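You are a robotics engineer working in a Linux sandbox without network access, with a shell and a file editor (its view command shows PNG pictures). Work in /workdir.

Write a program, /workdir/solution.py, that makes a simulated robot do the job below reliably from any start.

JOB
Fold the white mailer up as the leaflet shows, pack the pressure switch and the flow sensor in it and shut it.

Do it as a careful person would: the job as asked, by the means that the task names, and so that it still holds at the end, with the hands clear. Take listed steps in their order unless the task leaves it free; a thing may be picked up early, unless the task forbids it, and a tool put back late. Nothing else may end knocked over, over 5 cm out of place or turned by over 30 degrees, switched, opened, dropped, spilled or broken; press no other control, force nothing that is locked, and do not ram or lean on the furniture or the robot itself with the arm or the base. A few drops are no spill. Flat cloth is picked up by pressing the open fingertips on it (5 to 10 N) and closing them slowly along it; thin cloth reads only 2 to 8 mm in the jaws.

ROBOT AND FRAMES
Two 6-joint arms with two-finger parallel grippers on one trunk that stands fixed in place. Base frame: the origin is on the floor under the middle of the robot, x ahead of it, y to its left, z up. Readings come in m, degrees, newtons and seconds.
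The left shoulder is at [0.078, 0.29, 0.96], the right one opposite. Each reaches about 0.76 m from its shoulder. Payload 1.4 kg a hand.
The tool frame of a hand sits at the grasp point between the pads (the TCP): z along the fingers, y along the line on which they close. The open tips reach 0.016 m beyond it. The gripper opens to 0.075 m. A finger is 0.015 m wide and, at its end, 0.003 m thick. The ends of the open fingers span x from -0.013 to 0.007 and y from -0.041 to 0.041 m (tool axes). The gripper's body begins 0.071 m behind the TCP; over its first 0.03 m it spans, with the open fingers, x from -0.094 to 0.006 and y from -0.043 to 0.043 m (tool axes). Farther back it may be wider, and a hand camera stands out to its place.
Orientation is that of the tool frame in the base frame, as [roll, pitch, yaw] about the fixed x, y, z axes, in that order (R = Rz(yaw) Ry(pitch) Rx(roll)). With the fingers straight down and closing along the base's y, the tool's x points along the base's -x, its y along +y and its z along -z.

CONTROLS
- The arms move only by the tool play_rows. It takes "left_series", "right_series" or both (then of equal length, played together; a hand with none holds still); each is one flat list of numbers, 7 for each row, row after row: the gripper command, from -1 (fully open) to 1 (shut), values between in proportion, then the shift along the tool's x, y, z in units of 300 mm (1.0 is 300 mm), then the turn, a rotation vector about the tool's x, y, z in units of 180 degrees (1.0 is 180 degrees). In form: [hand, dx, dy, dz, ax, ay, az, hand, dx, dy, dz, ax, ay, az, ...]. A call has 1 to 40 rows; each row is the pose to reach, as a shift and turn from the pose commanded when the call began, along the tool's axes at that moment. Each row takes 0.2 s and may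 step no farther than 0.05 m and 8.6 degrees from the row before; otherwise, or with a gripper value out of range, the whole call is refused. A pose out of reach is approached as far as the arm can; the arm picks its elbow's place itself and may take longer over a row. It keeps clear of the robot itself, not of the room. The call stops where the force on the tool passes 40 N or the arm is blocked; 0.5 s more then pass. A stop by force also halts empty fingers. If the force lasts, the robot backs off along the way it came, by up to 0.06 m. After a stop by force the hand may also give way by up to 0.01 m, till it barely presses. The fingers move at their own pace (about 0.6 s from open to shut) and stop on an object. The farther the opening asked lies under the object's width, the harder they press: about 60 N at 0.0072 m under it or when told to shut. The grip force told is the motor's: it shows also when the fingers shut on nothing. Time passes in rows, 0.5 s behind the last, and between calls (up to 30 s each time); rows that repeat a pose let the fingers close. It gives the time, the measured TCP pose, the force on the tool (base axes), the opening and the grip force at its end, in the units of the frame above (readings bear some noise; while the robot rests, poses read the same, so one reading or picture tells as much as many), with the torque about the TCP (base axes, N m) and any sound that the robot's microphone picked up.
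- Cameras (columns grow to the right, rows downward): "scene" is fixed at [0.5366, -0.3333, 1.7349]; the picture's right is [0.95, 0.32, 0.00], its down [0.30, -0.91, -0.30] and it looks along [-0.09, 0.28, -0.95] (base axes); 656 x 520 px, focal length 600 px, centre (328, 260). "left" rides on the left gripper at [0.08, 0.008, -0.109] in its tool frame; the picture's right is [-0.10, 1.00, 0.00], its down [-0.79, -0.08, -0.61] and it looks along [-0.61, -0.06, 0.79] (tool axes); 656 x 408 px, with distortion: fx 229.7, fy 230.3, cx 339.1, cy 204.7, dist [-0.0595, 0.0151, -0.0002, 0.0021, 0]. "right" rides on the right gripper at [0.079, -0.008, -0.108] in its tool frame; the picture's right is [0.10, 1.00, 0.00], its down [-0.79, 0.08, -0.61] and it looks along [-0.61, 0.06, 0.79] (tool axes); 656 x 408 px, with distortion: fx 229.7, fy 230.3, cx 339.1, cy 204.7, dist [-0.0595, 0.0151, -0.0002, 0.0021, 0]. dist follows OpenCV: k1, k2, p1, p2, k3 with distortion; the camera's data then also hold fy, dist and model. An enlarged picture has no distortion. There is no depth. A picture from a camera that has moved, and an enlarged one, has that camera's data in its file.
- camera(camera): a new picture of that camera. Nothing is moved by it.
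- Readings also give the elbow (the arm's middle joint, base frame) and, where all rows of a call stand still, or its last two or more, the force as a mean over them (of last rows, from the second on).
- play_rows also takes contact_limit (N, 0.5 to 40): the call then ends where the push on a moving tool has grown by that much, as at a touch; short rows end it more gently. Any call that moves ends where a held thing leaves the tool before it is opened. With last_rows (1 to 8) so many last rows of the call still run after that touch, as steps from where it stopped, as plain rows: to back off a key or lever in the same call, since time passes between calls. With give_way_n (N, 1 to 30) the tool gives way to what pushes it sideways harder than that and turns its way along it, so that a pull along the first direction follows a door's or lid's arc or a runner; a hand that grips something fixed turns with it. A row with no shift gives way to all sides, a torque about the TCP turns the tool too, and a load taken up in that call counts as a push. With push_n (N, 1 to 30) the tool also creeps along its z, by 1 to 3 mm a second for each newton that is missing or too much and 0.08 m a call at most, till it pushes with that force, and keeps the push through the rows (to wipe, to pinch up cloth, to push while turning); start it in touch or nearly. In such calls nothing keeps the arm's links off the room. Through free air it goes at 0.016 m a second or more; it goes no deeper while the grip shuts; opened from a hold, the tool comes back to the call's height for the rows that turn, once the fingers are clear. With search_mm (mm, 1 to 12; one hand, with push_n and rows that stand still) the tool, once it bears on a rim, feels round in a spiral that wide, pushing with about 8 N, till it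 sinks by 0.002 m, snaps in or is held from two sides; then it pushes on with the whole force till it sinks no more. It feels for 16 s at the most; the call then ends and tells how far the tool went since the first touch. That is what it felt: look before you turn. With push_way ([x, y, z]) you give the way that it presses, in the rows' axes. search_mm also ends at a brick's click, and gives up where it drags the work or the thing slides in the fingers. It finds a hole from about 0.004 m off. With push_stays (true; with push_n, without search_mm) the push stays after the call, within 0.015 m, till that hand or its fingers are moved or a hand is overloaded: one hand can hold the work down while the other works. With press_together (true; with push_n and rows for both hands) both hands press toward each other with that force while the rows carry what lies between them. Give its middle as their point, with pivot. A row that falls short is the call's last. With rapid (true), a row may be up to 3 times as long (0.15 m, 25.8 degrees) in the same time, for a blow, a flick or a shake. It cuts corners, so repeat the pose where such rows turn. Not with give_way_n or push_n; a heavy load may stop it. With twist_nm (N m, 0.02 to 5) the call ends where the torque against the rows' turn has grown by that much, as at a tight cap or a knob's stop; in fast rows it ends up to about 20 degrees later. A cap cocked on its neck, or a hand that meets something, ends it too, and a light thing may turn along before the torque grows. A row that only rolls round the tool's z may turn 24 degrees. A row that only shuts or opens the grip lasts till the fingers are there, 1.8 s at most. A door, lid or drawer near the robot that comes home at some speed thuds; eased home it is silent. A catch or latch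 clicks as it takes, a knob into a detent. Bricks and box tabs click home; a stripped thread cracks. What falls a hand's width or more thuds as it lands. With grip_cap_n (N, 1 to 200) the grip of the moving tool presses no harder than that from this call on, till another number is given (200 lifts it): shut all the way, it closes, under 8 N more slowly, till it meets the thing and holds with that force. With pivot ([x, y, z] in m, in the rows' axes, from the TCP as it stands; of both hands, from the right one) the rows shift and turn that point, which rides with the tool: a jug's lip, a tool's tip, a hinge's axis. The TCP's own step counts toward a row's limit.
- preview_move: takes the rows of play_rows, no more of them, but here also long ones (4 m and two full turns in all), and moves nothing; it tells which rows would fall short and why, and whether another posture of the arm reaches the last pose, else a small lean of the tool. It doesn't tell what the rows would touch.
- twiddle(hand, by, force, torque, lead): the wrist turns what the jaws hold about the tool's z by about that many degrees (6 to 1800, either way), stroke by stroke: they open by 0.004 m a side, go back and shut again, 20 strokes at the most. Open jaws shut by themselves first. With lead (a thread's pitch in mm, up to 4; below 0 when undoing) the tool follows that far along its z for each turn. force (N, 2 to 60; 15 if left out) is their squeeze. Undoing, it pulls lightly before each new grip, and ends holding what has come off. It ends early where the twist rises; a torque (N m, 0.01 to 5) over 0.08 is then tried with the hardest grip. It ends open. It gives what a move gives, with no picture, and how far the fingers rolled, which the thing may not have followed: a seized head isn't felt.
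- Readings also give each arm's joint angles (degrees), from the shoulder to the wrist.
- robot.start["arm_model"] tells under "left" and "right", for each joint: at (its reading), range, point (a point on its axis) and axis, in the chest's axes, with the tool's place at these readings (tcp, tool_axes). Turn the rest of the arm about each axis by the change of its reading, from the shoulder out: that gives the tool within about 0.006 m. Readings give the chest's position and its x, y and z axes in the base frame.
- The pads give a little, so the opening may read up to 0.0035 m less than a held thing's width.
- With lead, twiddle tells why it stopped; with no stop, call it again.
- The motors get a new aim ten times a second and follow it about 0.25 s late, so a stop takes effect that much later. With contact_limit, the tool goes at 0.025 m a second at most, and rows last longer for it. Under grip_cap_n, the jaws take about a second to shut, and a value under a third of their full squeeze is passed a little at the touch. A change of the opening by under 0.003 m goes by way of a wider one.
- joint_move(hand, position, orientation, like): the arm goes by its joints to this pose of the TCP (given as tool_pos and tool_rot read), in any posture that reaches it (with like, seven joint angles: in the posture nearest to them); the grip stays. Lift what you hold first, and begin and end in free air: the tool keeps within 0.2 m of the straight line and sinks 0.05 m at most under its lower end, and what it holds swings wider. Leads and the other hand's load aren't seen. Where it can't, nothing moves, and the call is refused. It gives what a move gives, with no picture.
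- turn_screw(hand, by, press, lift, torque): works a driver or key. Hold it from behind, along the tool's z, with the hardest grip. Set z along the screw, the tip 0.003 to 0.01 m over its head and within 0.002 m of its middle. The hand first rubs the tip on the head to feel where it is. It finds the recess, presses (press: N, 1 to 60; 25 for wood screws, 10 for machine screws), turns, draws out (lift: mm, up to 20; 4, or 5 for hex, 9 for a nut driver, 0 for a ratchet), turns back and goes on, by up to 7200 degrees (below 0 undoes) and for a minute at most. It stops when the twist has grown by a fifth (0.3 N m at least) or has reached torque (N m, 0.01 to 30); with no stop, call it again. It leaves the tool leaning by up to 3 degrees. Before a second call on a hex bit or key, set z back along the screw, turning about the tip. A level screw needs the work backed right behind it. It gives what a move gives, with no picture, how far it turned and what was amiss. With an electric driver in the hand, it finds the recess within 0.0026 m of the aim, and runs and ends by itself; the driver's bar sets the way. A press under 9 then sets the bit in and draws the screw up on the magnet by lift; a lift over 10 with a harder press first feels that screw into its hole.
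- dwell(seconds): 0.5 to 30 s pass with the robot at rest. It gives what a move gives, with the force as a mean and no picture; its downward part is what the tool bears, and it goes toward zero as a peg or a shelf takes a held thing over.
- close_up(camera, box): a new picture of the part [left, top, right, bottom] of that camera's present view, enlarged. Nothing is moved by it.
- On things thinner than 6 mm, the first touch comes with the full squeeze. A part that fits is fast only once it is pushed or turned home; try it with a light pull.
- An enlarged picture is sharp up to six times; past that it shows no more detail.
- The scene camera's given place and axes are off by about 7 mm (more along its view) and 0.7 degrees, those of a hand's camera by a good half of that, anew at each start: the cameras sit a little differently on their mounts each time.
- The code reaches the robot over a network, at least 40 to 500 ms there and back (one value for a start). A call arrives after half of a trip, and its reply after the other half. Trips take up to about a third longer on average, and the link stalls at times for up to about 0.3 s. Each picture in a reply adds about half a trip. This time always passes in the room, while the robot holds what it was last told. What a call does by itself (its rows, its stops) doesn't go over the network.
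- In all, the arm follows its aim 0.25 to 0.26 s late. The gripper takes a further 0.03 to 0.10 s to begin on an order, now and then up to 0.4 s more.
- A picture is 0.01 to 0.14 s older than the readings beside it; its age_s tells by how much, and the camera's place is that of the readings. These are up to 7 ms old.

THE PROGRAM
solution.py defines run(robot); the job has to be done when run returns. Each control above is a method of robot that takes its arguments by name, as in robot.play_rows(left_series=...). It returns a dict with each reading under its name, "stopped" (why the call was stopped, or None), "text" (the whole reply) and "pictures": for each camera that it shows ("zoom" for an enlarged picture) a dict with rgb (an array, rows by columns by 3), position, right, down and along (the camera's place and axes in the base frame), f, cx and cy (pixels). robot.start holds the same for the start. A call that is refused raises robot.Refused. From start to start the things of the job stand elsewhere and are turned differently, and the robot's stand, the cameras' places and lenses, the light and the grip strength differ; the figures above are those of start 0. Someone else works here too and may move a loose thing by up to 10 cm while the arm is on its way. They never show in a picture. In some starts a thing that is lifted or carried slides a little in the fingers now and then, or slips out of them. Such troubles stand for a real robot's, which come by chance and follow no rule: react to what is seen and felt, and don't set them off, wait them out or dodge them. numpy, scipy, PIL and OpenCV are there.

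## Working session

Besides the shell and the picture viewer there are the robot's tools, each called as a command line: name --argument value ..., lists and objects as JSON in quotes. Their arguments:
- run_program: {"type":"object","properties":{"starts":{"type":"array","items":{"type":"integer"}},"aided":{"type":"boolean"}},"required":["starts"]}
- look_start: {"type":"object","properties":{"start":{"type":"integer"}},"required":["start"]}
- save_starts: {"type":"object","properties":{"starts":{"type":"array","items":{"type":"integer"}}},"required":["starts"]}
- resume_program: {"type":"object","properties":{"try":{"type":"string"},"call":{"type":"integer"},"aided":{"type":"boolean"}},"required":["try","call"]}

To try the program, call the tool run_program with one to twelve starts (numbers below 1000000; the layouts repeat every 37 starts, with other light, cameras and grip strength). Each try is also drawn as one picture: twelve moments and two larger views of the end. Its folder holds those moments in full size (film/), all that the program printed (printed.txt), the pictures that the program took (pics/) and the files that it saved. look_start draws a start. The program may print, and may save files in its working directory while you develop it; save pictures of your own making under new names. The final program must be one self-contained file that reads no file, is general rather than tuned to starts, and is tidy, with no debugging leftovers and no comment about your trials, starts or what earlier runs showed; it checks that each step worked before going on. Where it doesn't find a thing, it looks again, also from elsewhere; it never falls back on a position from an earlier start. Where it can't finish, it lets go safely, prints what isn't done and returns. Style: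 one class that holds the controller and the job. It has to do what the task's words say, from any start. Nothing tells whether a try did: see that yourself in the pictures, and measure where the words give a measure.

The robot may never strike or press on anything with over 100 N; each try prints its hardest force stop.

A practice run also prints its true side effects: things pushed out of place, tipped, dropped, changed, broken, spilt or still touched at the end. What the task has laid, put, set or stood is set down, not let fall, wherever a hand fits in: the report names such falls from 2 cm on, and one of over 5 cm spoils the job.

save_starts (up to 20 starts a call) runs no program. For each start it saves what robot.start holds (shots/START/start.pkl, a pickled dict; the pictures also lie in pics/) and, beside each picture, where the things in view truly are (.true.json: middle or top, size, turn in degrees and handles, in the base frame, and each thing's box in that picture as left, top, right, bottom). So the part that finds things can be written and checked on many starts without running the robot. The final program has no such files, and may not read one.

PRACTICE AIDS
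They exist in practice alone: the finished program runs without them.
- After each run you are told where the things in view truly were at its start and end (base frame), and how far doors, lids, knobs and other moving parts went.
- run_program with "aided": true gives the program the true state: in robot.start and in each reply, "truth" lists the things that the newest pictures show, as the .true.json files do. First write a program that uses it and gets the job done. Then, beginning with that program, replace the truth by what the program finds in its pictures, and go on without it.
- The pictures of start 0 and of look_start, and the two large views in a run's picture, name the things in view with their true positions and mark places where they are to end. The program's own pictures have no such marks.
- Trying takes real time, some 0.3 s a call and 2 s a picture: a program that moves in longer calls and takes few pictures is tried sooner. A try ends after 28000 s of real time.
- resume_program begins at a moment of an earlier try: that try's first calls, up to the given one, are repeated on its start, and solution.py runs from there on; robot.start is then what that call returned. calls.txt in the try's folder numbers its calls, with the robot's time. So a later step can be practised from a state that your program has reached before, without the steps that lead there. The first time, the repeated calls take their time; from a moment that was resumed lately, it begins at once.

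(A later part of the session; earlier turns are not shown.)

```bash
cd /workdir; wc exp/lib1.py; cat exp/lib1.py
```

```text
  278   977 18471 exp/lib1.py
DRY=False
STIFF=np.array([330,330,330,15,16,11.])
def dT(x): return pose(x[:3],Rot.from_rotvec(x[3:6]).as_matrix())
CAL_SIGMA=np.r_[.3,.3,.3,3,3,3,[3]*3,[.3]*3,[15]*3]
def true_fk(K,p,q):
    T,pt,a=K.chain(q); c=tf(T,[-0.044,0,-0.095]); g=np.zeros(6)
    for j,ms in ((3,((0.47,pt[4]),(0.4,pt[5]),(0.7,c))),(4,((0.4,pt[5]),(0.7,c)))):
        r=sum(m*(x-pt[j]) for m,x in ms); g[j]=-9.81*(r[1]*a[j][0]-r[0]*a[j][1])
    R=rot('y',-1.2)
    return pose(pt[0]-R@pt[0]+p[12:15]*1e-3,R)@K.fk(q+p[:6]+[0,1.2,0,0,0,0]+g*[0,0,0,.48,1.25,0])
def true_ik(K,p,G,q):
    N=G
    for _ in range(4):
        q,e=K.ik(N,q); T=true_fk(K,p,q); F=K.fk(q)
        if np.abs(T-G).max()<3e-5: break
        N=pose(F[:3,3]+G[:3,3]-T[:3,3],G[:3,:3]@T[:3,:3].T@F[:3,:3])
    return q,e
def unit(v): v=np.array(v,float); return v/np.linalg.norm(v)
def aim(z,x):
    z=unit(z); x=unit(np.array(x)-z*(z@x)); return np.c_[x,np.cross(z,x),z]
def lean(d,deg): return unit(np.r_[d[:2],0])*np.sin(np.radians(deg))+[0,0,-np.cos(np.radians(deg))]
class Cell(Bot):
    """poses in true coordinates; points in box mm, height above the table"""
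    def __init__(s,robot,model,cal,B,state=None):
        Bot.__init__(s,robot); s.kin={h:Kin(model[h],np.array([0,0,.96])) for h in s.cmd}; s.cal=cal; s.setB(B); s.out=open('out.txt','w')
        s.pt={h:np.array([0,0,16.]) for h in s.cmd}
        s.F={h:np.zeros(3) for h in s.cmd}
        s.goal={h:true_fk(s.kin[h],cal[h],s.kin[h].ik(s.cmd[h],s.q(h))[0]) for h in s.cmd}
        if state: s.cmd,s.grip,s.n,(s.goal,s.F,s.pt,s.B,s.ang)=state
    def note(s,kind,r,tag=None):
        if r.get('stopped'): s.last=r; s.cmd={h:s.meas(h) for h in s.cmd}
        Bot.note(s,kind,r,tag); s.log[-1]['st']=(dict(s.goal),dict(s.F),dict(s.pt),s.B.copy(),dict(s.__dict__.get('ang',{})))
    def setB(s,B): s.B=B.copy(); s.B[2,3]=0.74
    def say(s,*a): print(*a,file=s.out,flush=True)
    def true(s,h): return true_fk(s.kin[h],s.cal[h],s.kin[h].ik(s.meas(h),s.q(h))[0])
    def at(s,h,p,R=None,pt=None):
        if pt is not None: s.pt[h]=np.array(pt,float)
        R=s.__dict__.setdefault('lastR',{}).get(h,s.goal[h][:3,:3]) if R is None else s.B[:3,:3]@R
        s.__dict__.setdefault('lastR',{})[h]=R
        return pose(tf(s.B,np.array(p)/1e3)-R@s.pt[h]/1e3,R)
    def tip(s,h,T=None): return tf(inv(s.B)@(s.true(h) if T is None else T),s.pt[h]/1e3)*1e3
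    def rows(s,h,goals,step=0.02,turn=7):
        out=[]; A=s.goal[h]; g=s.grip[h]; K=s.kin[h]; q=s.q(h)
        for G in goals if isinstance(goals,list) else [goals]:
            F0=s.F[h]=np.r_[s.F[h],0,0,0][:6]
            if isinstance(G,tuple):
                for x in G[1:]:
                    if np.isscalar(x): g=x/1e3
                    else: s.F[h]=(np.r_[x,0,0,0][:6].reshape(2,3)@s.B[:3,:3].T).ravel()
                G=G[0]
            n=int(max(1,np.ceil(np.linalg.norm(s.F[h]-F0)/4),np.ceil(np.linalg.norm(G[:3,3]-A[:3,3])/step),np.ceil(np.degrees(np.linalg.norm(rv(A[:3,:3].T@G[:3,:3])))/turn)))
            P=pose(s.pt[h]/1e3,np.eye(3))
            for i in range(n):
                q,e=true_ik(K,s.cal[h],blend(A@P,G@P,(i+1)/n)@inv(P),q)
                T,pt,ax=K.chain(q); F=F0+(s.F[h]-F0)*(i+1)/n
                out.append((K.fk(q+np.degrees((np.cross(ax,tf(T,s.pt[h]/1e3)-pt)@F[:3]+ax@F[3:])/STIFF)),g))
                if e>1e-3:
                    s.say('UNREACH',h,q,e*1e3)
                    if not DRY: raise SystemExit
            A=G
        s.goal[h]=A; A=s.cmd[h]; fine=[]
        for T,g in out:
            n=int(max(1,np.ceil(np.linalg.norm(T[:3,3]-A[:3,3])/.048),np.ceil(np.degrees(np.linalg.norm(rv(A[:3,:3].T@T[:3,:3])))/8.4)))
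            fine+=[(blend(A,T,(i+1)/n),g) for i in range(n)]; A=T
        return fine
    def force(s,h):
        K=s.kin[h]; q=K.ik(s.meas(h),s.q(h))[0]; qc=K.ik(s.cmd[h],q)[0]; T,pt,ax=K.chain(q); w=np.array([1,1,1,10,10,10.])
        return s.B[:3,:3].T@np.linalg.lstsq(np.cross(ax,tf(T,s.pt[h]/1e3)-pt)*w[:,None],np.radians(qc-q)*STIFF*w,rcond=None)[0]
    def mv(s,tag='',left=None,right=None,step=0.02,turn=7,**kw):
        g={h:v for h,v in (('left',left),('right',right)) if v is not None}
        R={h:s.rows(h,v,step,turn) for h,v in g.items()}; K={h:[(s.cmd[h],s.grip[h])] for h in s.cmd}; r=s.play(R,tag,**kw)
        if r['stopped'] and 'row 1 ' in r['stopped'] and 'left the tool' in r['stopped']: s.say('(again)'); r=s.play({**K,**R},tag,**kw)
        s.report(tag,g); return r
    def jmv(s,tag='',**g):
        rows={}
        for h,G in g.items():
            G,gr=G if isinstance(G,tuple) else (G,None)
            if isinstance(G,str): q=np.array(PARK[h],float); G=true_fk(s.kin[h],s.cal[h],q)
            else:
                q,e=min((true_ik(s.kin[h],s.cal[h],G,SEED[:5]+[k]) for k in (0,-90,90)),key=lambda r:r[1])
                if e>1e-3: s.say('UNREACH',h,q,e*1e3); raise SystemExit
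            rows[h]=jpath(s,h,q,None if gr is None else gr/1e3); s.goal[h]=G; s.F[h]=np.zeros(3)
        s.play(rows,tag); s.report(tag,g)
    def state(s): return true_state(s.log[-1]['reply'].get('truth') or [])
    def report(s,tag,hs):
        s.lastR={}
        r=s.last; B,ang,th=s.state(); t=f'{s.n} {tag}:'
        for h in hs: t+=f" {h[0].upper()} c{s.tip(h,s.goal[h]).round().astype(int)} t{s.tip(h)} F{s.force(h)} o{r[h+'_opening']*1e3:.0f}"
        if B is not None:
            m=th['white mailer']; d=(tf(inv(s.B),m['centre'])*1e3).round().astype(int); key=(tuple(d),m['yaw'],m['tilt'])
            if key!=getattr(s,'key',None): t+=f" box{d} {m['yaw']:.0f} {m['tilt']}"
            s.key=key
        old=s.__dict__.setdefault('ang',{})
        t+=' |'+''.join(f' {k}={v:.0f}' for k,v in sorted(ang.items()) if abs(v-old.get(k,0))>=1); old.update({k:v for k,v in ang.items() if abs(v-old.get(k,0))>=1})
        for k in r:
            if 'reach' in k or 'sound' in k or 'heard' in k: t+=f' {k}:{r[k]}'
        if r['stopped']: t+=' STOP'
        import re; s.say(re.sub(r'\[ +','[',re.sub(' +',' ',t)))
        if r['stopped'] or 'reach' in t: raise SystemExit
    def snap(s,sc,p=(0,30,30),r=0.2):
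        X=tf(s.B,np.array(p)/1e3); c=project(sc,X); w=r*sc['f']/((X-sc['position'])@sc['along'])
        s.zoom('scene',[max(0,c[0]-w),max(0,c[1]-w*.79),min(656,c[0]+w),min(520,c[1]+w*.79)]); s.report('snap',[])

def seg(a,b,r,n): return [np.r_[np.array(a)+(np.array(b)-a)*t,r] for t in np.linspace(0,1,n)]
TOOL={'tip':seg([0,0,10],[0,0,-20],8,3),'web':seg([-15,0,-20],[-75,0,-62],14,5)+seg([-15,0,-50],[-40,0,-50],22,2),
 'body':sum((seg([x,-33,-79],[x,33,-79],10,5) for x in (-86,-65,-44,-24,-4)),[]),'motor':seg([-44,0,-110],[-44,0,-170],30,4),'cam':seg([-20,0,-126],[70,0,-126],7,6)+[[86,0,-122,18]]}
def balls(K,q):
    T,pt,ax=K.chain(q); out=[];nm=[]
    for k,v in TOOL.items():
        v=np.array(v,float)/1e3; out+=list(np.c_[tf(T,v[:,:3]),v[:,3]]); nm+=[k]*len(v)
    c=pt[4]+ax[4]*((pt[5]-pt[4])@ax[4]); d=unit(pt[4]-c)
    for k,v in (('m5',seg(c+d*.03,c+d*.075,.03,3)),('l4',seg(c+d*.05,pt[3],.03,3)),('m4',seg(pt[3]-ax[3]*.015,pt[3]+ax[3]*.015,.035,2)),('fore',seg(pt[3],pt[2],.035,8)),('upper',seg(pt[1]*.5+pt[2]*.5,pt[2],.04,4))): out+=v; nm+=[k]*len(v)
    return np.array(out),nm
c=lambda a:np.cos(np.radians(a)); sn=lambda a:np.sin(np.radians(a)); Z=np.array([0,0,1.])
def slide(b,x,y,yaw,pts={'left':(-115,0),'right':(115,0)},ln=8,back=0):
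    for _ in range(3):
        a=(yaw-np.degrees(np.arctan2(b.B[1,0],b.B[0,0]))+180)%360-180; d=b.B[:3,:3].T@(np.array([x,y,.74])-b.B[:3,3])*1e3
        if abs(a)<6 and np.linalg.norm(d)<15: return
        B0=b.B; sg={'left':1,'right':-1}
        def P(h,t,z,F=0):
            p=lambda t:d*t+rot('z',a*t)@np.r_[pts[h],z]
            G=b.at(h,p(t),rot('z',a*t)@aim(lean([sg[h],0],ln),[sg[h]*back,-1,0]),pt=(0,0,16))
            return (G,0,-F*Z+0.55*F*unit(p(t+.01)-p(t))*(0<t<1))
        b.jmv('over',**{h:P(h,0,50)[:2] for h in pts})
        b.mv('down',**{h:[P(h,0,6),P(h,0,3,13)] for h in pts})
        b.mv('drag',**{h:[P(h,t,3,13) for t in np.r_[np.linspace(0,.999,13)[1:],.999,1]] for h in pts})
        b.mv('up',**{h:[P(h,1,4),P(h,1,70)] for h in pts})
        b.cam('scene'); b.setB(true_state(b.truth)[0] if not DRY else pose(tf(B0,d/1e3),rot('z',a)@B0[:3,:3]))
    raise SystemExit
def dwell(b,t): b.note('dwell',b.r.dwell(seconds=t)); b.report('dwell',[])
def pick(b,h,name,E,d,r,O,g,N,top=26):
    E=np.array(E,float); d=np.array(d,float); sg=-np.sign(O[:,1]@d); H=lambda *a,**k:b.at(h,*a,**k)
    b.say('---',name,g,N)
    b.mv('down',**{h:[(H(E-7*d+12*Z,O,pt=(0,sg*g/2,16)),g,[0,0,0]),H(E-7*d+5*Z),H(E-6*d+1.5*Z)]})
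    b.mv('in',**{h:[(H(E+Z),N*d*.5-2*Z),(H(E+d+Z),N*d-3*Z)]},step=.002)
    for A in ((2,8),range(14,top+1,6)):
        b.mv('arc',**{h:[(H(E+d*(r-(r-2)*c(a))+Z*(1+r*sn(a))),N*(d*c(a)-Z*sn(a))) for a in A]},step=.003)
    ok=DRY or b.ang.get(name,0)>8
    if not ok: b.mv('off',**{h:[(H(E+d*(r-(r+10)*c(top))+Z*(r+10)*sn(top)),[0,0,0]),H(E-10*d+12*Z)]})
    return ok
def fix(b):
    if not DRY: b.setB(b.state()[0])
def peek(b,h,w=55):
    b.zoom(h,[(345 if h=='right' else 333)-w,188-w*.62,(345 if h=='right' else 333)+w,188+w*.62]); b.report('peek',[])
def about(p,ax,a): R=rot(ax,a); p=np.array(p)/1e3; return pose(p-R@p,R)
def on(b,h,panel,ang,p,z,x,M=np.eye(4),o=0):
    F=frames(M@pose([0,0,.0015],np.eye(3)),ang)[panel]
    return b.at(h,tf(F,np.r_[p,o]/1e3)*1e3,F[:3,:3]@aim(np.r_[z,0],np.r_[x,0]),pt=(0,0,16))
HN={-1:'left',1:'right'}
def holdpose(b,s,r=30,a=85,M=np.eye(4),sl=35,U=45): return on(b,HN[s],'front',{'front':a},(s*(U+(r-30)*np.tan(np.radians(sl))),-51.5-r),(-s*sn(sl),c(sl)),(s,0),M)
def ears(b,s,fa=85,ba=78):
    h=HN[s]; O=aim(lean([-s,0.15],45),[s,0,0]); k='_l' if s<0 else '_r'
    def P(f,a,r=36,o=5,up=0):
        F=frames(pose([0,0,.0015],np.eye(3)),{'front':fa,'back':ba,'fear'+k:a,'bear'+k:a})[('fear' if f<0 else 'bear')+k]
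        return b.at(h,tf(F,np.array([s*(80+r),f*(51.5+20),-o])/1e3)*1e3+up*Z,O,pt=(0,0,16))
    b.jmv('over',**{h:(P(1,0,75,18,40),0)})
    b.mv('down',**{h:[P(1,0,70,18),P(1,0,38,18)]})
    for A in ((0,20,40,60),(80,100,120),(135,150,160)): b.mv('bear',**{h:[P(1,a) for a in A]})
    b.mv('out',**{h:[P(1,a,36,8) for a in (120,90,60)]+[P(-1,60,60,8,45),P(-1,0,50,14,45),P(-1,0,36,12)]})
    for A in ((0,20,40,60),(80,100,120),(135,145,155)): b.mv('fear',**{h:[P(-1,a) for a in A]})
    b.mv('out',**{h:[P(-1,a,36,8) for a in (120,90,60)]+[P(-1,60,60,8,45)]})
def sidepose(b,s,u,z,lam,g,v=-3,sl=30,F=None):
    O=rot('y',s*lam)@aim(lean([0,1],sl),[0,-1,0]); ctr=np.array([s*(u+g/2*c(lam)),v,z-g/2*sn(lam)])
    return (b.at(HN[s],ctr,O,pt=(0,0,16)),g)+(() if F is None else ([s*F[0],0,F[1]],))
def rollpose(b,s,ph,rho=33,N=2.5):
    u=80-rho*sn(ph)+4.85*c(ph); z=56.6+rho*c(ph)+4.85*sn(ph); lam=np.interp(ph,[0,45,90,135,170],[55,50,30,10,0])
    return sidepose(b,s,u,z,lam,max(0,(np.interp(ph,[0,30,120,170],[85,89,88,85.5])-u)/c(lam)),F=(-N*c(ph)*(ph<90),-N*sn(ph)))
def sidewall(b,s,holdpose=holdpose):
    h=HN[s]; o=HN[-s]; S=lambda *a,**k:sidepose(b,s,*a,**k)
    b.jmv('out',**{h:S(215,60,55,0)})
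    b.mv('tilt',**{o:[(holdpose(b,-s),[0,0,0]),holdpose(b,-s,M=about([-s*83,0,0],'y',-s*9))],h:[S(215,30,55,0),S(212,12,55,0)]}); b.cam(h)
    b.mv('in',**{h:[S(178,12,55,0),S(178,30,55,0)]},step=.01)
    b.mv('set',**{o:[holdpose(b,-s),(holdpose(b,-s),[0,0,-12])]})
    for A in ((25,35),(45,55),(65,75),(82,88)): b.mv('up',**{h:[S(83.3+r*c(a),1.5+r*sn(a),55,0,F=(-sn(a),c(a))) for a in A for r in [np.interp(a,[20,60],[97,90])]]})
    b.cam(h)
    for A in ((15,30,45),(60,75),(90,105),(120,135),(150,),(165,),(180,)): b.mv(f'roll{A[-1]}',**{h:[rollpose(b,s,a) for a in A]})
    b.cam(h)
def lidpose(b,s,d=0,a=88,M=np.eye(4),t=35): return on(b,HN[s],'lid',{'back':a},(s*(56+d*c(t)),160+d*sn(t)),(-s*c(t),-sn(t)),(0,-1),M)
def overfold(b,h,U,top=165,a0=65):
    O=aim(lean([-1,1],35),[1,-1,0])
    P=lambda a,r=44,o=5:b.at(h,np.array([U,-51.5-r*c(a)-o*sn(a),1.5+r*sn(a)-o*c(a)]),O,pt=(0,0,16))
    b.jmv('over',**{h:(P(a0,70,20),0)})
    b.mv('to',**{h:[P(a0,44,12)]})
    for A in ((a0,85,105),(120,135),(145,),(155,),(top,)): b.mv('over',**{h:[(P(a),3*np.array([0,sn(a),c(a)])) for a in A]})
    b.cam(h)
    b.mv('back',**{h:[(P(a),[0,0,0]) for a in (140,120,100,80)]+[P(75,70,15)]})
def ears(b,s,fa=85,ba=78):
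    h=HN[s]; k='_l' if s<0 else '_r'
    def P(f,a,r=None,o=7,up=0):
        F=frames(pose([0,0,.0015],np.eye(3)),{'front':fa,'back':ba,'fear'+k:a,'bear'+k:a})[('fear' if f<0 else 'bear')+k]
        tilt,yaw=(np.interp(a,[0,60],[24,10]),-a/10) if f>0 else (0,a/10)
        return b.at(h,tf(F,np.array([s*(80+(r or 27+a/10)),f*(51.5+24),-o])/1e3)*1e3+up*Z,rot('x',tilt)@rot('z',s*yaw)@aim(lean([-s,0],48),[s,0,0]),pt=(0,0,16))
    b.jmv('over',**{h:(P(1,0,75,20,30),0)})
    b.mv('down',**{h:[P(1,0,65,20),P(1,0,30,20)]})
    for A in ((0,20,40,60),(80,100,120),(135,150)): b.mv('bear',**{h:[P(1,a) for a in A]})
    b.mv('out',**{h:[P(1,a,40,9) for a in (120,90,60)]+[P(-1,60,60,8,45),P(-1,0,50,16,45),P(-1,0,30,16)]})
    for A in ((0,20,40,60),(80,100,120),(135,),(150,)): b.mv('fear',**{h:[P(-1,a) for a in A]})
    b.mv('out',**{h:[P(-1,a,40,9) for a in (120,90,60)]+[P(-1,60,60,8,45)]})
def ears(b,s,fa=85,ba=78,skip=0):
    h=HN[s]; k='_l' if s<0 else '_r'
    def P(f,a,r=None,o=6,up=0):
        F=frames(pose([0,0,.0015],np.eye(3)),{'front':fa,'back':ba,'fear'+k:a,'bear'+k:a})[('fear' if f<0 else 'bear')+k]
        tilt,yaw=(np.interp(a,[0,60],[24,10]),-a/10) if f>0 else (np.interp(a,[0,140],[25,-10]),0)
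        return b.at(h,tf(F,np.array([s*(80+(r or (27+a/10 if f>0 else 35+max(0,a-60)/14))),f*(51.5+(24 if f>0 else 18)),-o])/1e3)*1e3+up*Z,rot('x',tilt)@rot('z',s*yaw)@aim(lean([-s,0],48),[s,0,0]),pt=(0,0,16))
    if not skip:
        b.jmv('over',**{h:(P(1,0,75,20,30),0)})
        b.mv('down',**{h:[P(1,0,65,20),P(1,0,30,20)]})
        for A in ((0,20,40,60),(80,100,120),(135,150)): b.mv('bear',**{h:[P(1,a) for a in A]})
    b.mv('out',**{h:[P(1,a,40,9) for a in (120,90,60)]+[P(-1,60,60,8,45),P(-1,0,50,14,45),P(-1,0,35,14)]})
    for A in ((0,20),(40,60),(80,100,120),(135,),(150,)): b.mv('fear',**{h:[P(-1,a) for a in A]})
    b.mv('out',**{h:[P(-1,a,40,9) for a in (120,90,60)]+[P(-1,60,60,8,45)]})
    if not DRY and b.ang['fear'+k]<50: raise SystemExit
def flatear(b,s):
    h=HN[s]; O=aim(lean([-s,0],48),[s,0,0])
    P=lambda u,v,z,g:(b.at(h,[s*u,v-g/2,z],O,pt=(0,0,16)),g)
    b.mv('to',**{h:[P(125,-18,45,50),P(115,-18,24,50)]})
    b.mv('in',**{h:[P(70,-18,24,50),P(55,-22,24,46),P(47,-32,24,32)]},step=.01)
    b.mv('flat',**{h:[P(46,-40,24,18),P(46,-50,24,0),P(46,-50,24,0)]}); b.cam(h)
    b.mv('open',**{h:[P(46,-40,24,16),P(50,-25,24,32),P(75,-14,24,45),P(115,-14,45,50)]}); b.cam(h); b.report('look',[])
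def wallpose(b,s,M=np.eye(4)): return b.B@M@inv(b.B)@sidepose(b,s,80,28,0,0)[0]
def sidewall(b,s,holdpose):
    h=HN[s]; o=HN[-s]; S=lambda *a,**k:sidepose(b,s,*a,**k)
    b.jmv('out',**{h:S(215,60,55,0)})
    b.mv('tilt',**{o:[(holdpose(b,-s),[0,0,0]),holdpose(b,-s,M=about([-s*83,0,0],'y',-s*9))],h:[S(215,30,55,0),S(212,12,55,0)]})
    b.mv('in',**{h:[S(178,12,55,0),S(178,30,55,0)]},step=.01)
    b.mv('set',**{o:[holdpose(b,-s),(holdpose(b,-s),[0,0,-12])]})
    for A in ((25,35,45,55),(65,75,82,88)): b.mv('up',**{h:[S(83.3+r*c(a),1.5+r*sn(a),55,0,F=(-sn(a),c(a))) for a in A for r in [np.interp(a,[20,60],[97,90])]]})
    for A in ((15,30,45),(60,75,90,105),(120,135,150)): b.mv(f'roll{A[-1]}',**{h:[rollpose(b,s,a) for a in A]})
    b.mv('close',**{h:[S(68,31,5,17,F=(0,0)),S(80,29,6,0),S(80,29,6,0)]})
    for lam in (0,-6,-10,0): b.mv(f'rock{lam}',**{h:[S(80,29,lam,0,F=(0,-3))]*2})
def presstop(b,s):
    h=HN[s]; O=aim(lean([-s*.3,1],8),[s,0,0])
    P=lambda z,F=0:(b.at(h,[s*78,-15,z],O,pt=(0,0,16)),0,[0,0,-F])
    b.jmv('over',**{h:P(85)[:2]}); b.mv('press',**{h:[P(62),P(58,18),P(58,18)]}); b.mv('up',**{h:[P(60),P(85)]})
def wingpose(b,s,ang,u,n,g,t=22,v=146):
    """pushing finger's tip at u, n mm in front of the lid's middle plane"""
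    return (on(b,HN[s],'lid',ang,(s*u,v),(-s*c(t),-sn(t)),(0,-1),o=n-g/2),g)
def wing(b,s,ang):
    h=HN[s]; W=lambda *a,**k:wingpose(b,s,ang,*a,**k)
    b.jmv('beside',**{h:W(160,-22,0,v=165)})
    b.mv('behind',**{h:[W(140,-22,0),W(97,-22,0)]})
    b.mv('wing',**{h:[W(97,-5,0),W(98,10,0),W(92,22,45)]},step=.01)
    b.mv('wing',**{h:[W(75,27,45),W(58,24,42),W(50,15,30)]},step=.01)
    b.mv('flat',**{h:[W(50,9,18),W(50,1.5,0),W(50,1.5,0)]})
def wingoff(b,s,ang):
    W=lambda *a,**k:wingpose(b,s,ang,*a,**k)
    b.mv('off',**{HN[s]:[W(50,1.5,0)+([0,0,0],),W(50,10,18),W(56,24,38),W(80,30,45),W(140,30,45,v=165)]})
def tuckpose(b,s,ang,r,n,g,sl=40,U=5):
    return (on(b,HN[s],'lid',ang,(s*U,206.1+r),(-s*sn(sl),-c(sl)),(s,0),o=n-g/2),g)
def wingpose(b,s,ang,u,n,g,t=32,v=None):
    return (on(b,HN[s],'lid',ang,(s*u,v or 140+(u-56)*.35),(-s*c(t),-sn(t)),(0,-1),o=n-g/2),g)
def wing(b,s,ang):
    h=HN[s]; W=lambda *a,**k:wingpose(b,s,ang,*a,**k)
    b.jmv('beside',**{h:W(145,-20,0)})
    b.mv('behind',**{h:[W(97,-20,0)]})
    b.mv('wing',**{h:[W(97,-5,0),W(98,10,0),W(92,22,45)]},step=.01)
    b.mv('wing',**{h:[W(75,27,45),W(60,22,42),W(54,14,30)]},step=.01)
    b.mv('flat',**{h:[W(54,8,18),W(54,1.5,0),W(54,1.5,0)]})
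def wingoff(b,s,ang):
    W=lambda *a,**k:wingpose(b,s,ang,*a,**k)
    b.mv('off',**{HN[s]:[W(54,1.5,0)+([0,0,0],),W(55,9,18),W(62,14,26),W(80,14,26,v=160),W(125,10,26,v=185)]})
def corner(b,lid,a,ln,r=32,U=22,sl=20,gap=0,back=86,o=0):
    F=frames(pose([0,0,.0015],np.eye(3)),{'back':back,'lid':lid,'tuck':a})
    p=tf(F['tuck'],np.array([U,206.1+r,-1.5-o])/1e3)*1e3; R=rot('x',ln); n=R[:,1]
    k=F['lid'][:3,2]; q=tf(F['lid'],[0,.15,-.0015])*1e3; g=min(72,max(0,(q-p)@k/(n@k))+gap)
    return b.at('right',p+n*g/2,R@aim([-sn(sl),0,-c(sl)],[1,0,0]),pt=(0,0,16)),g

def pin(b,s):
    h=HN[s]; O=aim(lean([-s*.5,1],35),[0,-1,0])
    P=lambda z,F=0,v=20:(b.at(h,[s*max(0,z-30)*.3,v-max(0,z-30)*.4,z],O,pt=(0,0,16)),0,[0,0,-F])
    b.jmv('over',**{h:P(95)[:2]}); b.mv('pin',**{h:[P(30),P(7),P(3,18)]})
    return lambda:b.mv('unpin',**{h:[P(4),P(30),P(100)]})
def wing(b,s,ang):
    h=HN[s]; W=lambda *a,**k:wingpose(b,s,ang,*a,**k)
    b.jmv('beside',**{h:W(145,-20,0)})
    b.mv('behind',**{h:[W(101,-15,0)]})
    for A in ((0,20,40),(60,80),(100,120),(140,160)): b.mv('wing',**{h:[W(72+30*c(a)+2*sn(a),30*sn(a)-4*c(a)+6*(a<95)*(a>0),min(a*.9,30*sn(a)+32),v=np.interp(a,[90,160],[157,148]))+(2*np.array([-s*sn(a),-c(a),0])*(a<130),) for a in A]},step=.01)
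    b.mv('flat',**{h:[W(50,7,24,v=145),W(54,1.5,0),W(54,1.5,0)]})
```

```bash
cd /workdir; for f in e12 e13 e14 e15 e16 e17; do echo "#### $f"; cat exp/$f.py; done
```

```text
#### e12
def job(b,L,R):
    OL=lambda l:aim(lean([1,0],l),[0,-1,0])
    O=lambda ly,lx:rot('y',ly)@rot('x',lx)@aim([0,0,-1],[0,-1,0])
    b.jmv('over',left=(L([-60,0,50],OL(45)),0),right=(R([60,0,50],O(8,0)),0)); b.cam('right')
    b.mv('hold',left=[L([-60,0,6]),(L([-60,0,3.5]),[0,0,-25])])
    for ly,lx,g in ((8,0,0),(0,0,10),(0,12,10)):
        b.say('--',ly,lx,g)
        b.mv('down',right=[(R([50,0,10],O(ly,lx)),g),R([50,0,6]),(R([50,0,3]),[0,0,-8])])
        for u in (60,70,82,95): b.mv('drag',right=R([u,0,3]),step=.004)
        b.mv('up',right=[(R([80,0,4]),[0,0,0]),R([75,0,20])])
    b.mv('up',left=[(L([-60,0,4]),[0,0,0]),L([-100,0,40])])
    b.mv('down',right=[(R([50,0,10],O(0,0)),g),R([50,0,6]),(R([50,0,3]),[0,0,-16])])
    for u in (60,70,82,95): b.mv('drag',right=R([u,0,3]),step=.004)
    b.mv('up',right=[(R([80,0,4]),[0,0,0]),R([75,0,20])])
#### e13
def job(b,L,R):
    fix(b); U=50
    def P(a,r,o=0,sl=20,ah=None):
        w=lambda a:np.array([0,-c(a),sn(a)]); n=np.array([0,sn(a),c(a)])
        return L(np.array([U,-51.5,1.5])+r*w(a)+o*n,aim(-w(ah or a)*c(sl)+[sn(sl),0,0],[-1,0,0]),pt=(0,0,16))
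    Rm=b.B[:3,:3].T@P(30,50)[:3,:3]; lo=(0,-np.sign(Rm[2,1])*9,16)
    b.mv('round',left=[(L([U,-120,40],Rm,pt=lo),18),L([U,-116,4])]); b.cam('left')
    b.mv('in',left=[L([U,-95,4])],step=.006); peek(b,'left')
    b.mv('lift',left=[P(28,45,7)])
    b.mv('pinch',left=[(P(30,45),0)]*3); peek(b,'left')
    for a in (45,60,80): b.mv('fold',left=[(P(a,46),[0,0,-3])])
    b.mv('back',left=[(P(a,46),[0,0,0]) for a in (60,42)])
    b.mv('deep',left=[(P(42,46),16),P(42,22)]); peek(b,'left')
    b.mv('pinch',left=[(P(42,22),0)]*3)
    for a in (60,80,100,120,135,145): b.mv('fold',left=[(P(a,22,sl=30),[0,0,-4])])
    b.cam('left'); dwell(b,5)
    b.mv('back',left=[(P(a,22,sl=30),[0,0,-2]) for a in (130,115,100,88)])
    b.mv('open',left=[(P(88,22,sl=30),30,[0,0,0]),P(88,90)])
    b.snap(SC)
#### e14
def job(b,L,R):
    fix(b)
    E=lambda a,M=np.eye(4),d=0,sl=48:on(b,'left','bear_l',{'back':a},(-97-d*sn(sl),84+d*c(sl)),(sn(sl),-c(sl)),(0,-1),M)
    T=lambda t,z=0:pose([0,0,z/1e3],np.eye(3))@about([0,-51.5,0],'x',t)
    W=lambda r,t=0,z=0:on(b,'right','front',{'front':84},(45,-51.5-r),(0,1),(-1,0),T(t,z))
    b.jmv('away',left=(L([-150,60,150],aim(lean([1,0],20),[-1,0,0])),70))
    b.jmv('over',right=(W(90),30))
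    b.mv('pinch',right=[W(30),(W(30),0),W(30),W(30)])
    b.mv('tilt',right=[W(30,t) for t in (15,30,50)])
    b.setB(pose([.44,.0,.74],rot('z',-42)))
    b.mv('carry',right=[W(30,50,3)]); b.cam('left'); b.snap(SC)
    t=30 if DRY else b.state()[2]['white mailer']['tilt']
    b.jmv('ear',left=E(0,T(t),50)); b.cam('left')
    b.mv('in',left=[E(0,T(t))]); b.cam('left')
    b.mv('pinch',left=[(E(0,T(t)),0)]*4)
    b.mv('off',right=[(W(30,50),40),W(30,50),W(95,50)])
    b.jmv('park',right='P')
    for a,tt in ((12,25),(30,15),(50,0),(70,0),(90,0),(120,0),(138,0)): b.mv('fold',left=[(E(a,T(tt)),[0,0,-3*(tt==0)])])
    b.snap(SC); dwell(b,5)
    b.mv('back',left=[(E(a),[0,0,-2]) for a in (125,110,95,86)])
    b.mv('open',left=[(E(86),30,[0,0,0]),E(86,d=70)])
    b.snap(SC)
#### e15
def job(b,L,R):
    E=lambda a,M=np.eye(4),d=0,sl=48:on(b,'left','bear_l',{'back':a},(-97-d*sn(sl),84+d*c(sl)),(sn(sl),-c(sl)),(0,-1),M)
    def test(tag,seq,t):
        b.mv('pinch',left=[(E(84),0)]*3)
        b.mv(tag,left=[(E(a),[0,0,-3]) for a in seq])
        if t: dwell(b,t)
        rel()
    def rel():
        b.mv('back',left=[(E(a),[0,0,-2]) for a in (125,110,95,84)]+[(E(84),36,[0,0,0])]*4)
    rel()
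    test('quick',(100,120,140,140),0)
    test('long',(100,120,140,140),25)
    test('cycle',(100,120,140,120,100,80,60,80)*2+(100,120,140,140),0)
    test('deep',(100,120,140,146,146),1)
#### e16
def job(b,L,R):
    fix(b)
    b.jmv('over',left=(lidpose(b,-1,85,77),40))
    b.mv('pinch',left=[lidpose(b,-1,0,77)]+[(lidpose(b,-1,0,77),0)]*3)
    b.setB(pose([.42,.04,.74],rot('z',-86)))
    b.mv('carry',left=[lidpose(b,-1,0,80),(lidpose(b,-1),[0,0,-10])]); b.snap(SC); fix(b)
    overfold(b,'right',22); b.snap(SC)
#### e17
def job(b,L,R):
    fix(b); flatear(b,1); b.mv('lean',left=[lidpose(b,-1,0,93)]); fix(b); sidewall(b,1,lambda *a,**k:lidpose(*a,a=93,**k))
    b.mv('shut',right=[sidepose(b,1,80,23,0,0)]*3,grip_cap_n=25)
    b.mv('open',right=[sidepose(b,1,72,23,0,30)]*3+[sidepose(b,1,72,80,0,30,v=-30)],grip_cap_n=200); b.cam('right'); b.snap(SC,(60,0,30),.1)
```

```bash
cd /workdir; for f in e18 e19 e20 e21 e22_lidclose; do echo "#### $f"; cat exp/$f.py; done; grep -n "class Bot" -A75 exp/lib0.py
```

```text
#### e18
def job(b,L,R):
    s=1; S=lambda *a,**k:sidepose(b,s,*a,**k)
    b.mv('shut',right=[S(80,27,0,0,F=(0,-4))]*3,grip_cap_n=200)
    for lam in (-6,-12,-18,0,-18,0,-18,0): b.mv(f'rock{lam}',right=[S(80,27,lam,0)]*2)
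    b.cam('left'); b.report('look',[])
    b.mv('loose',right=[S(79,27,12,15)]*3)
    for lam in (12,0,-12,0): b.mv(f'rock{lam}',right=[S(80,27,lam,0)]*2)
    b.cam('left'); b.report('look',[])
#### e19
def job(b,L,R):
    S=lambda *a,**k:sidepose(b,-1,*a,**k)
    b.mv('regrip',right=[sidepose(b,1,70,28,0,20,F=(0,0))]*2+[sidepose(b,1,70,30,0,20,v=14,sl=50)]+[sidepose(b,1,80,30,0,0,v=14,sl=50)]*2+[sidepose(b,1,80,30,0,0,v=14,sl=50,F=(0,-8))])
    b.mv('close',left=[S(66,31,-2,20,F=(0,0)),S(71,31,-2,10),S(71,31,-2,10)])
    for lam in (3,7,10,14,0,-4,-8,-12,0): b.mv(f'rock{lam}',left=[S(80,30,lam,0,F=(0,-2))]*2)
    b.mv('open',left=[S(65,29,0,30,F=(0,0))]*3+[S(65,80,0,30,v=-30)],right=[sidepose(b,1,65,30,0,30,v=14,sl=50,F=(0,0))]*3+[sidepose(b,1,65,80,0,30,v=-30,sl=50)]); b.cam('right'); b.snap(SC,(0,0,30),.15)
#### e20
def brace(F,at,hold,down): F=np.array(F,float); return np.r_[-F-down*Z,np.cross(np.array(at)-hold,-F)/1e3]
def job(b,L,R):
    fix(b); H=lambda s,l=0:(b.goal[HN[s]],0)
    C=lambda *a,**k:corner(b,*a,back=89,r=36,U=5,**k)
    b.mv('behind',right=[C(43,0,20,o=8,gap=20)])
    f=lambda a:np.interp(a,[0,25,75,120],[1,7,7,2])*np.array([0,-c(a*.85+42),-sn(a*.85+42)])
    for A in ((0,15),(30,),(45,),(60,),(75,),(90,),(105,),(125,)): b.mv('tuck',right=[C(43,a,20,gap=np.interp(a,[0,80],[20,0]))+(f(a),) for a in A],left=[H(-1)+(brace(f(a)*[0,.7,0],[5,-35,125],[-52,28,83],3),) for a in A],step=.01)
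    b.cam('right'); b.snap(SC,(0,30,80),.15)
    if not DRY and b.ang['tuck']<105: return
    wingoff(b,-1,{'back':89,'lid':43}); b.cam('left')
    for l in (55,65,76): b.mv('lower',right=[C(l,125,20+(l-43)*.7)+([0,0,-4],)])
    b.cam('left'); b.snap(SC,(0,30,80),.15)
#### e21
def brace(F,at,hold,down): F=np.array(F,float); return np.r_[-F-down*Z,np.cross(np.array(at)-hold,-F)/1e3]
def job(b,L,R):
    C=lambda *a,**k:corner(b,*a,back=89,r=36,U=5,**k); G=inv(b.B)@b.goal['left']; b.setB(pose([.435,.015,.74],rot('z',-98))); G=b.B@G
    H=lambda l,d=0,n=0:b.B@about([0,52.4,56.6],'x',l-43)@inv(b.B)@G@pose([0,n/1e3,-d/1e3],np.eye(3))
    for l in (43,50,57,63,68): b.mv('lower',right=[C(l,113,20+(l-43)*.6,gap=3)+([0,3,-2],)],left=[(H(l),brace([0,3,0],[5,-35,90],[-52,20,75],2))])
    b.cam('right'); b.cam('left')
    def P(l,ln,g,r=68,F=4):
        Q=rot('x',ln); return (R(np.array([5,52.4-r*sn(l-1),58+r*c(l-1)])-Q[:,1]*g/2,Q@aim([-sn(20),0,-c(20)],[1,0,0])),g,[0,0,-F])
    b.mv('free',right=[P(69,30,44),P(69,15,50),P(69,5,55)],left=[(H(68),[0,0,0])]); b.cam('right')
    sg=np.sign(H(68)[2,1])
    b.mv('off',left=[(H(68,0,sg*5),18),H(68,10,sg*6),H(66,50,sg*7)]); b.cam('left')
    for l,F in ((78,5),(85,6),(90,8),(92,14)): b.mv('shut',right=[P(l,5,55,F=F)])
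    b.mv('up',right=[P(88,5,55,F=0),P(50,5,55,F=0)]); b.cam('right'); dwell(b,5); b.snap(SC,(0,30,80),.15)
#### e22_lidclose
def brace(F,at,hold,down): F=np.array(F,float); return np.r_[-F-down*Z,np.cross(np.array(at)-hold,-F)/1e3]
def job(b,L,R):
    C=lambda *a,**k:corner(b,*a,back=89,r=36,U=5,**k); G=inv(b.B)@b.goal['left']; b.setB(pose([.435,.015,.74],rot('z',-98))); G=b.B@G
    H=lambda l,d=0,n=0:b.B@about([0,52.4,56.6],'x',l-43)@inv(b.B)@G@pose([0,n/1e3,-d/1e3],np.eye(3))
    for l in (43,50,57,63,68): b.mv('lower',right=[C(l,113,20+(l-43)*.6,gap=3)+([0,3,-2],)],left=[(H(l),brace([0,3,0],[5,-35,90],[-52,20,75],2))])
    b.cam('right'); b.cam('left')
    def P(l,ln,g,r=68,F=4):
        Q=rot('x',ln); return (R(np.array([5,52.4-r*sn(l-1),58+r*c(l-1)])-Q[:,1]*g/2,Q@aim([-sn(20),0,-c(20)],[1,0,0])),g,[0,0,-F])
    b.mv('free',right=[P(69,30,44),P(69,15,50),P(69,5,55)],left=[(H(68),[0,0,0])]); b.cam('right')
    sg=np.sign(H(68)[2,1])
    b.mv('off',left=[(H(68,0,sg*5),18),H(68,10,sg*6),H(66,50,sg*7)]); b.cam('left')
    for l,F in ((78,5),(85,6),(90,8),(92,14)): b.mv('shut',right=[P(l,5,55,F=F)])
    b.mv('up',right=[P(88,5,55,F=0),P(50,5,55,F=0)]); b.cam('right'); dwell(b,5); b.snap(SC,(0,30,80),.15)
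38:class Bot:
39-    def __init__(s,robot,cmd=None,grip=None):
40-        s.r=robot; s.last=robot.start; s.log=[]; s.n=0
41-        s.cmd=cmd or {h:s.meas(h) for h in ('left','right')}
42-        s.grip=grip or {h:0.075 for h in s.cmd}
43-        if 'arm_model' in robot.start:
44-            s.kin={h:Kin(robot.start['arm_model'][h],np.array([0,0,.96])) for h in s.cmd}
45-        s.log.append(dict(kind='start',n=0,reply={k:v for k,v in robot.start.items() if k!='pictures'}))
46-    def meas(s,h):
47-        return pose(s.last[h+'_tool_pos'],Rot.from_euler('xyz',s.last[h+'_tool_rot'],degrees=True).as_matrix())
48-    def q(s,h): return np.array(s.last[h+'_joint angles'])[[0,1,3,4,5,6]]
49-    def note(s,kind,r,tag=None):
50-        s.n+=1
51-        if 'left_tool_pos' in r: s.last=r
52-        s.log.append(dict(kind=kind,n=s.n,tag=tag,cmd={h:s.cmd[h].copy() for h in s.cmd},grip=dict(s.grip),reply={k:v for k,v in r.items() if k!='pictures'},last={k:v for k,v in s.last.items() if k not in('pictures','truth')}))
53-        if r.get('stopped'): print('STOPPED',s.n,r['stopped'])
54-    def save(s): pickle.dump(s.log,open('log.pkl','wb'))
55-    def play(s,rows,tag=None,**kw):
56-        n=max(len(v) for v in rows.values())
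57-        rows={h:v+[v[-1]]*(n-len(v)) for h,v in rows.items()}
58-        for i in range(0,n,40):
59-            a={}
60-            for h,v in rows.items():
61-                ser=[]
62-                for T,g in v[i:i+40]:
63-                    D=inv(s.cmd[h])@T
64-                    ser+=[float(np.clip(1-2*g/0.075,-1,1))]+list(D[:3,3]/0.3)+list(rv(D[:3,:3])/np.pi)
65-                a[h+'_series']=[float(x) for x in ser]
66-            r=s.r.play_rows(**a,**kw)
67-            for h,v in rows.items(): s.cmd[h],s.grip[h]=v[i:i+40][-1]
68-            s.note('rows',r,tag)
69-            if r['stopped']: break
70-        return r
71-    def path(s,h,goals,step=0.03,turn=8,grip=None):
72-        out=[]; A=s.cmd[h]; g=s.grip[h] if grip is None else grip
73-        for B in goals if isinstance(goals,list) else [goals]:
74-            if isinstance(B,tuple): B,g=B
75-            n=int(max(1,np.ceil(np.linalg.norm(B[:3,3]-A[:3,3])/step),np.ceil(np.degrees(np.linalg.norm(rv(A[:3,:3].T@B[:3,:3])))/turn)))
76-            out+=[(blend(A,B,(i+1)/n),g) for i in range(n)]; A=B
77-        return out
78-    def go(s,h,goals,step=0.03,turn=8,grip=None,**kw):
79-        return s.play({h:s.path(h,goals,step,turn,grip)},**kw)
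80-    def jump(s,h,T):
81-        r=s.r.joint_move(hand=h,position=[float(x) for x in T[:3,3]],orientation=[float(x) for x in Rot.from_matrix(T[:3,:3]).as_euler('xyz',degrees=True)])
82-        s.cmd[h]=T.copy(); s.note('joint',r); return r
83-    def cam(s,c,tag=None):
84-        r=s.r.camera(camera=c); s.note('cam_'+c,r,tag); s.truth=r.get('truth'); return r['pictures'][c]
85-    def zoom(s,c,box,tag=None):
86-        r=s.r.close_up(camera=c,box=[int(x) for x in box]); s.note('zoom_'+c,r,tag); s.truth=r.get('truth'); return r['pictures']['zoom']
87-def project(c,X):
88-    X=np.asarray(X)-c['position']; z=X@c['along']
89-    return np.stack([X@c['right']/z*c['f']+c['cx'],X@c['down']/z*c.get('fy',c['f'])+c['cy']],-1)
90-np.set_printoptions(precision=1,suppress=True,linewidth=200)
91-def jpath(b,h,q1,grip=None):
92-    K=b.kin[h]; q0,e=K.ik(b.cmd[h],b.q(h)); n=1
93-    while True:
94-        Ts=[K.fk(q0+(np.asarray(q1)-q0)*i/n) for i in range(n+1)]
95-        m=max(max(np.linalg.norm(A[:3,3]-B[:3,3])/0.045,np.degrees(np.linalg.norm(rv(A[:3,:3].T@B[:3,:3])))/8.3) for A,B in zip(Ts,Ts[1:]))
96-        if m<=1: break
97-        n=max(n+1,int(n*m))
98-    return [(T,b.grip[h] if grip is None else grip) for T in Ts[1:]]
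99-PARK={'left':[-25,-15,125,60,90,0],'right':[-25,-15,125,60,90,0]}
100-SEED=[30,30,100,50,90,0]
```

```bash
cd /workdir; for f in e10 e11; do echo "#### $f"; cat exp/$f.py; done; cat show.sh; cat mont.py; ls /tmp/views.pkl; cat shots/14/pics/000_scene.true.json | head -c 2500; ls shots/14 shots/14/pics; cat runs/061_start14/calls.txt | awk 'NR%6==0' | cut -c1-60 | tail -8
```

```text
#### e10
def job(b,L,R):
    slide(b,.395,.08,-28)
    OR=lambda l:aim(lean([0,1],l),[-1,0,0]); OL=lambda l:aim(lean([1,0],l),[0,-1,0])
    def pick(h,name,E,d,r,O,g,N,top=38):
        E=np.array(E,float); d=np.array(d,float); sg=-np.sign(O[:,1]@d); H=lambda *a,**k:b.at(h,*a,**k)
        b.say('---',name,g,N)
        b.mv('down',**{h:[(H(E-7*d+12*Z,O,pt=(0,sg*g/2,16)),g,[0,0,0]),H(E-7*d+5*Z),H(E-6*d+1.5*Z)]})
        b.mv('in',**{h:[(H(E+Z),N*d*.5-2*Z),(H(E+d+Z),N*d-3*Z)]},step=.002)
        for A in ((2,8),range(14,top+1,6)):
            b.mv('arc',**{h:[(H(E+d*(r-(r-2)*c(a))+Z*(1+r*sn(a))),N*(d*c(a)-Z*sn(a))) for a in A]},step=.003)
            if b.ang.get(name,0)<2 and name=='front': break
        ok=b.ang.get(name,0)>10
        b.mv('off',**{h:[(H(E+d*(r-(r+10)*c(top))+Z*(r+10)*sn(top)),[0,0,0]),H(E-10*d+12*Z)]})
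        return ok
    b.jmv('over',left=(L([-30,25,50],OL(30)),0),right=(R([35,-115,50],OR(50)),0)); b.cam('right')
    b.mv('hold',left=[L([-30,25,6]),(L([-30,25,3.5]),[0,0,-18])])
    for l,g,N in ((50,3.5,4),(57,3.5,6),(45,6,6),(57,0,6)):
        if pick('right','front',[40,-106.6,0],[0,1,0],55,OR(l),g,N): break
    b.mv('up',left=[(L([-30,25,50]),[0,0,0])],right=R([40,-115,60],OR(50),pt=(0,0,16)))
    b.jmv('over',left=L([-125,167,50],OL(50)),right=R([50,120,50],OR(40))); b.cam('left')
    b.mv('hold',right=[R([50,120,6]),(R([50,120,3.5]),[0,0,-15])])
    for l,g,N in ((50,3.5,4),(57,3.5,6),(45,6,6)):
        if pick('left','wing_l',[-117.3,165,0],[1,0,0],45,OL(l),g,N,50): break
    b.cam('scene')
#### e11
def job(b,L,R):
    slide(b,.395,.08,-36,{'left':(-115,0),'right':(100,-78)})
    b.setB(true_flat(b.truth)) if not DRY else 0
    OR=lambda l:aim(lean([0,1],l),[-1,0,0]); OL=lambda l:aim(lean([1,0],l),[0,-1,0])
    b.jmv('over',left=(L([-50,30,50],OL(35)),0),right=(R([35,-115,50],OR(50)),0)); b.cam('right')
    b.mv('hold',left=[L([-50,30,6]),(L([-50,30,3.5]),[0,0,-18])])
    for l,g,N in ((50,3.5,4),(57,3.5,6),(45,6,6),(57,0,6)):
        if pick(b,'right','front',[40,-106.6,0],[0,1,0],55,OR(l),g,N): break
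    b.cam('right')
#!/bin/bash
R=${3:-$(ls -dt /workdir/runs/* | head -1)}; date; echo $R; cat $R/out.txt; cd /workdir; P=$(ls $R/pics/*.png 2>/dev/null| grep -v /000_); [ -n "$P" ] && python3 mont.py ${1:-3} ${2:-0.8} $P; true
import sys,cv2,numpy as np
def mont(out,files,cols=2,scale=1.0):
    ims=[cv2.imread(f) if isinstance(f,str) else f for f in files]
    h=max(i.shape[0] for i in ims); w=max(i.shape[1] for i in ims)
    rows=(len(ims)+cols-1)//cols
    M=np.zeros((rows*h,cols*w,3),np.uint8)
    for k,im in enumerate(ims):
        im=im.copy()
        if isinstance(files[k],str): cv2.putText(im,files[k].split('/')[-1][:-4],(5,18),0,0.6,(0,255,255),1)
        M[k//cols*h:k//cols*h+im.shape[0],k%cols*w:k%cols*w+im.shape[1]]=im
    if scale!=1: M=cv2.resize(M,None,fx=scale,fy=scale,interpolation=cv2.INTER_AREA if scale<1 else cv2.INTER_CUBIC)
    cv2.imwrite(out,M)
if __name__=='__main__':
    mont('/workdir/v/a.png',sys.argv[3:],int(sys.argv[1]),float(sys.argv[2]))
/tmp/views.pkl
{"time_s": 0.0, "things": [{"name": "white mailer", "centre": [0.365, 0.002, 0.741], "size": [0.166, 0.103, 0.003], "yaw": -73.0, "tilt": 0, "foot_top_z": [0.74, 0.743], "box": [205, 233, 299, 336]}, {"name": "pressure switch", "centre": [0.685, -0.111, 0.754], "size": [0.066, 0.032, 0.021], "yaw": -123.0, "tilt": 0, "foot_top_z": [0.744, 0.765], "box": [422, 277, 449, 315]}, {"name": "white mailer inside", "top": [0.369, 0.003, 0.743], "size": [0.122, 0.076], "yaw": -73.0}, {"name": "flow sensor", "centre": [0.755, -0.166, 0.754], "size": [0.066, 0.028, 0.02], "yaw": -133.0, "tilt": 0, "foot_top_z": [0.744, 0.764], "box": [467, 300, 494, 334]}, {"name": "white mailer left front ear", "centre": [0.26, 0.076, 0.741], "handles": [[0.259, 0.094, 0.741]], "moves": "turns", "axis": [0.95, 0.3, 0.0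], "pivot": [0.265, 0.054, 0.741], "now": -0.0, "shut_open": [90.0, 0.0], "box": [177, 244, 205, 277]}, {"name": "white mailer left outer wall", "centre": [0.332, 0.108, 0.741], "moves": "turns", "axis": [0.95, 0.3, 0.0], "pivot": [0.34, 0.081, 0.741], "now": -0.0, "shut_open": [90.0, 0.0], "box": [191, 209, 253, 261]}, {"name": "white mailer left wall top", "centre": [0.323, 0.137, 0.741], "moves": "turns", "axis": [0.95, 0.3, 0.0], "pivot": [0.324, 0.134, 0.741], "now": -0.0, "shut_open": [90.0, 0.0], "box": [191, 207, 237, 236]}, {"name": "white mailer left inner wall", "centre": [0.314, 0.166, 0.741], "handles": [[0.308, 0.184, 0.741]], "moves": "turns", "axis": [0.95, 0.3, 0.0], "pivot": [0.322, 0.14, 0.741], "now": -0.0, "shut_open": [90.0, 0.0], "box": [189, 186, 235, 233]}, {"name": "white mailer front wall", "centre": [0.29, -0.022, 0.741], "moves": "turns", "axis": [-0.3, 0.95, 0.0], "pivot": [0.316, -0.014, 0.741], "now": 0.0, "shut_open": [90.0, 0.0], "box": [181, 262, 249, 351]}, {"name": "white mailer left back ear", "centre": [0.408, 0.123, 0.741], "handles": [[0.4, 0.138, 0.741]], "moves": "turns", "axis": [0.95, 0.3, 0.0], "pivot": [0.417, 0.102, 0.741], "now": 0.0, "shut_open": [90.0, 0.0], "box": [244, 204, 277, 233]}, {"name": "white mailer back wall", "centre": [0.441, 0.025, 0.741], "moves": "turns", "axis": [0.3, -0.95, 0.0], "pivot": [0.414, 0.017, 0.741], "now": -0.0, "shut_open": [90.0, 0.0], "box": [254, 220, 323, 305]}, {"name": "white mailer right front ear", "centre": [0.322, -0.119, 0.741], "handles": [[0.33, -0.134, 0.741]], "moves": "turns", "axis": [-0.95, -0.3, 0.0], "pivot": [0.313, -0.098, 0.741], "now": -0.0, "shut_open": [90.0, 0.shots/14:
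pics
start.pkl

shots/14/pics:
000_left.json
000_left.png
000_left.true.json
000_right.json
000_right.png
000_right.true.json
000_scene.json
000_scene.png
000_scene.true.json
216 315.4 s play_rows
222 326.2 s play_rows
228 332.2 s play_rows
234 338.9 s play_rows
240 347.6 s play_rows
246 353.2 s play_rows
252 357.6 s camera
258 362.8 s play_rows
```

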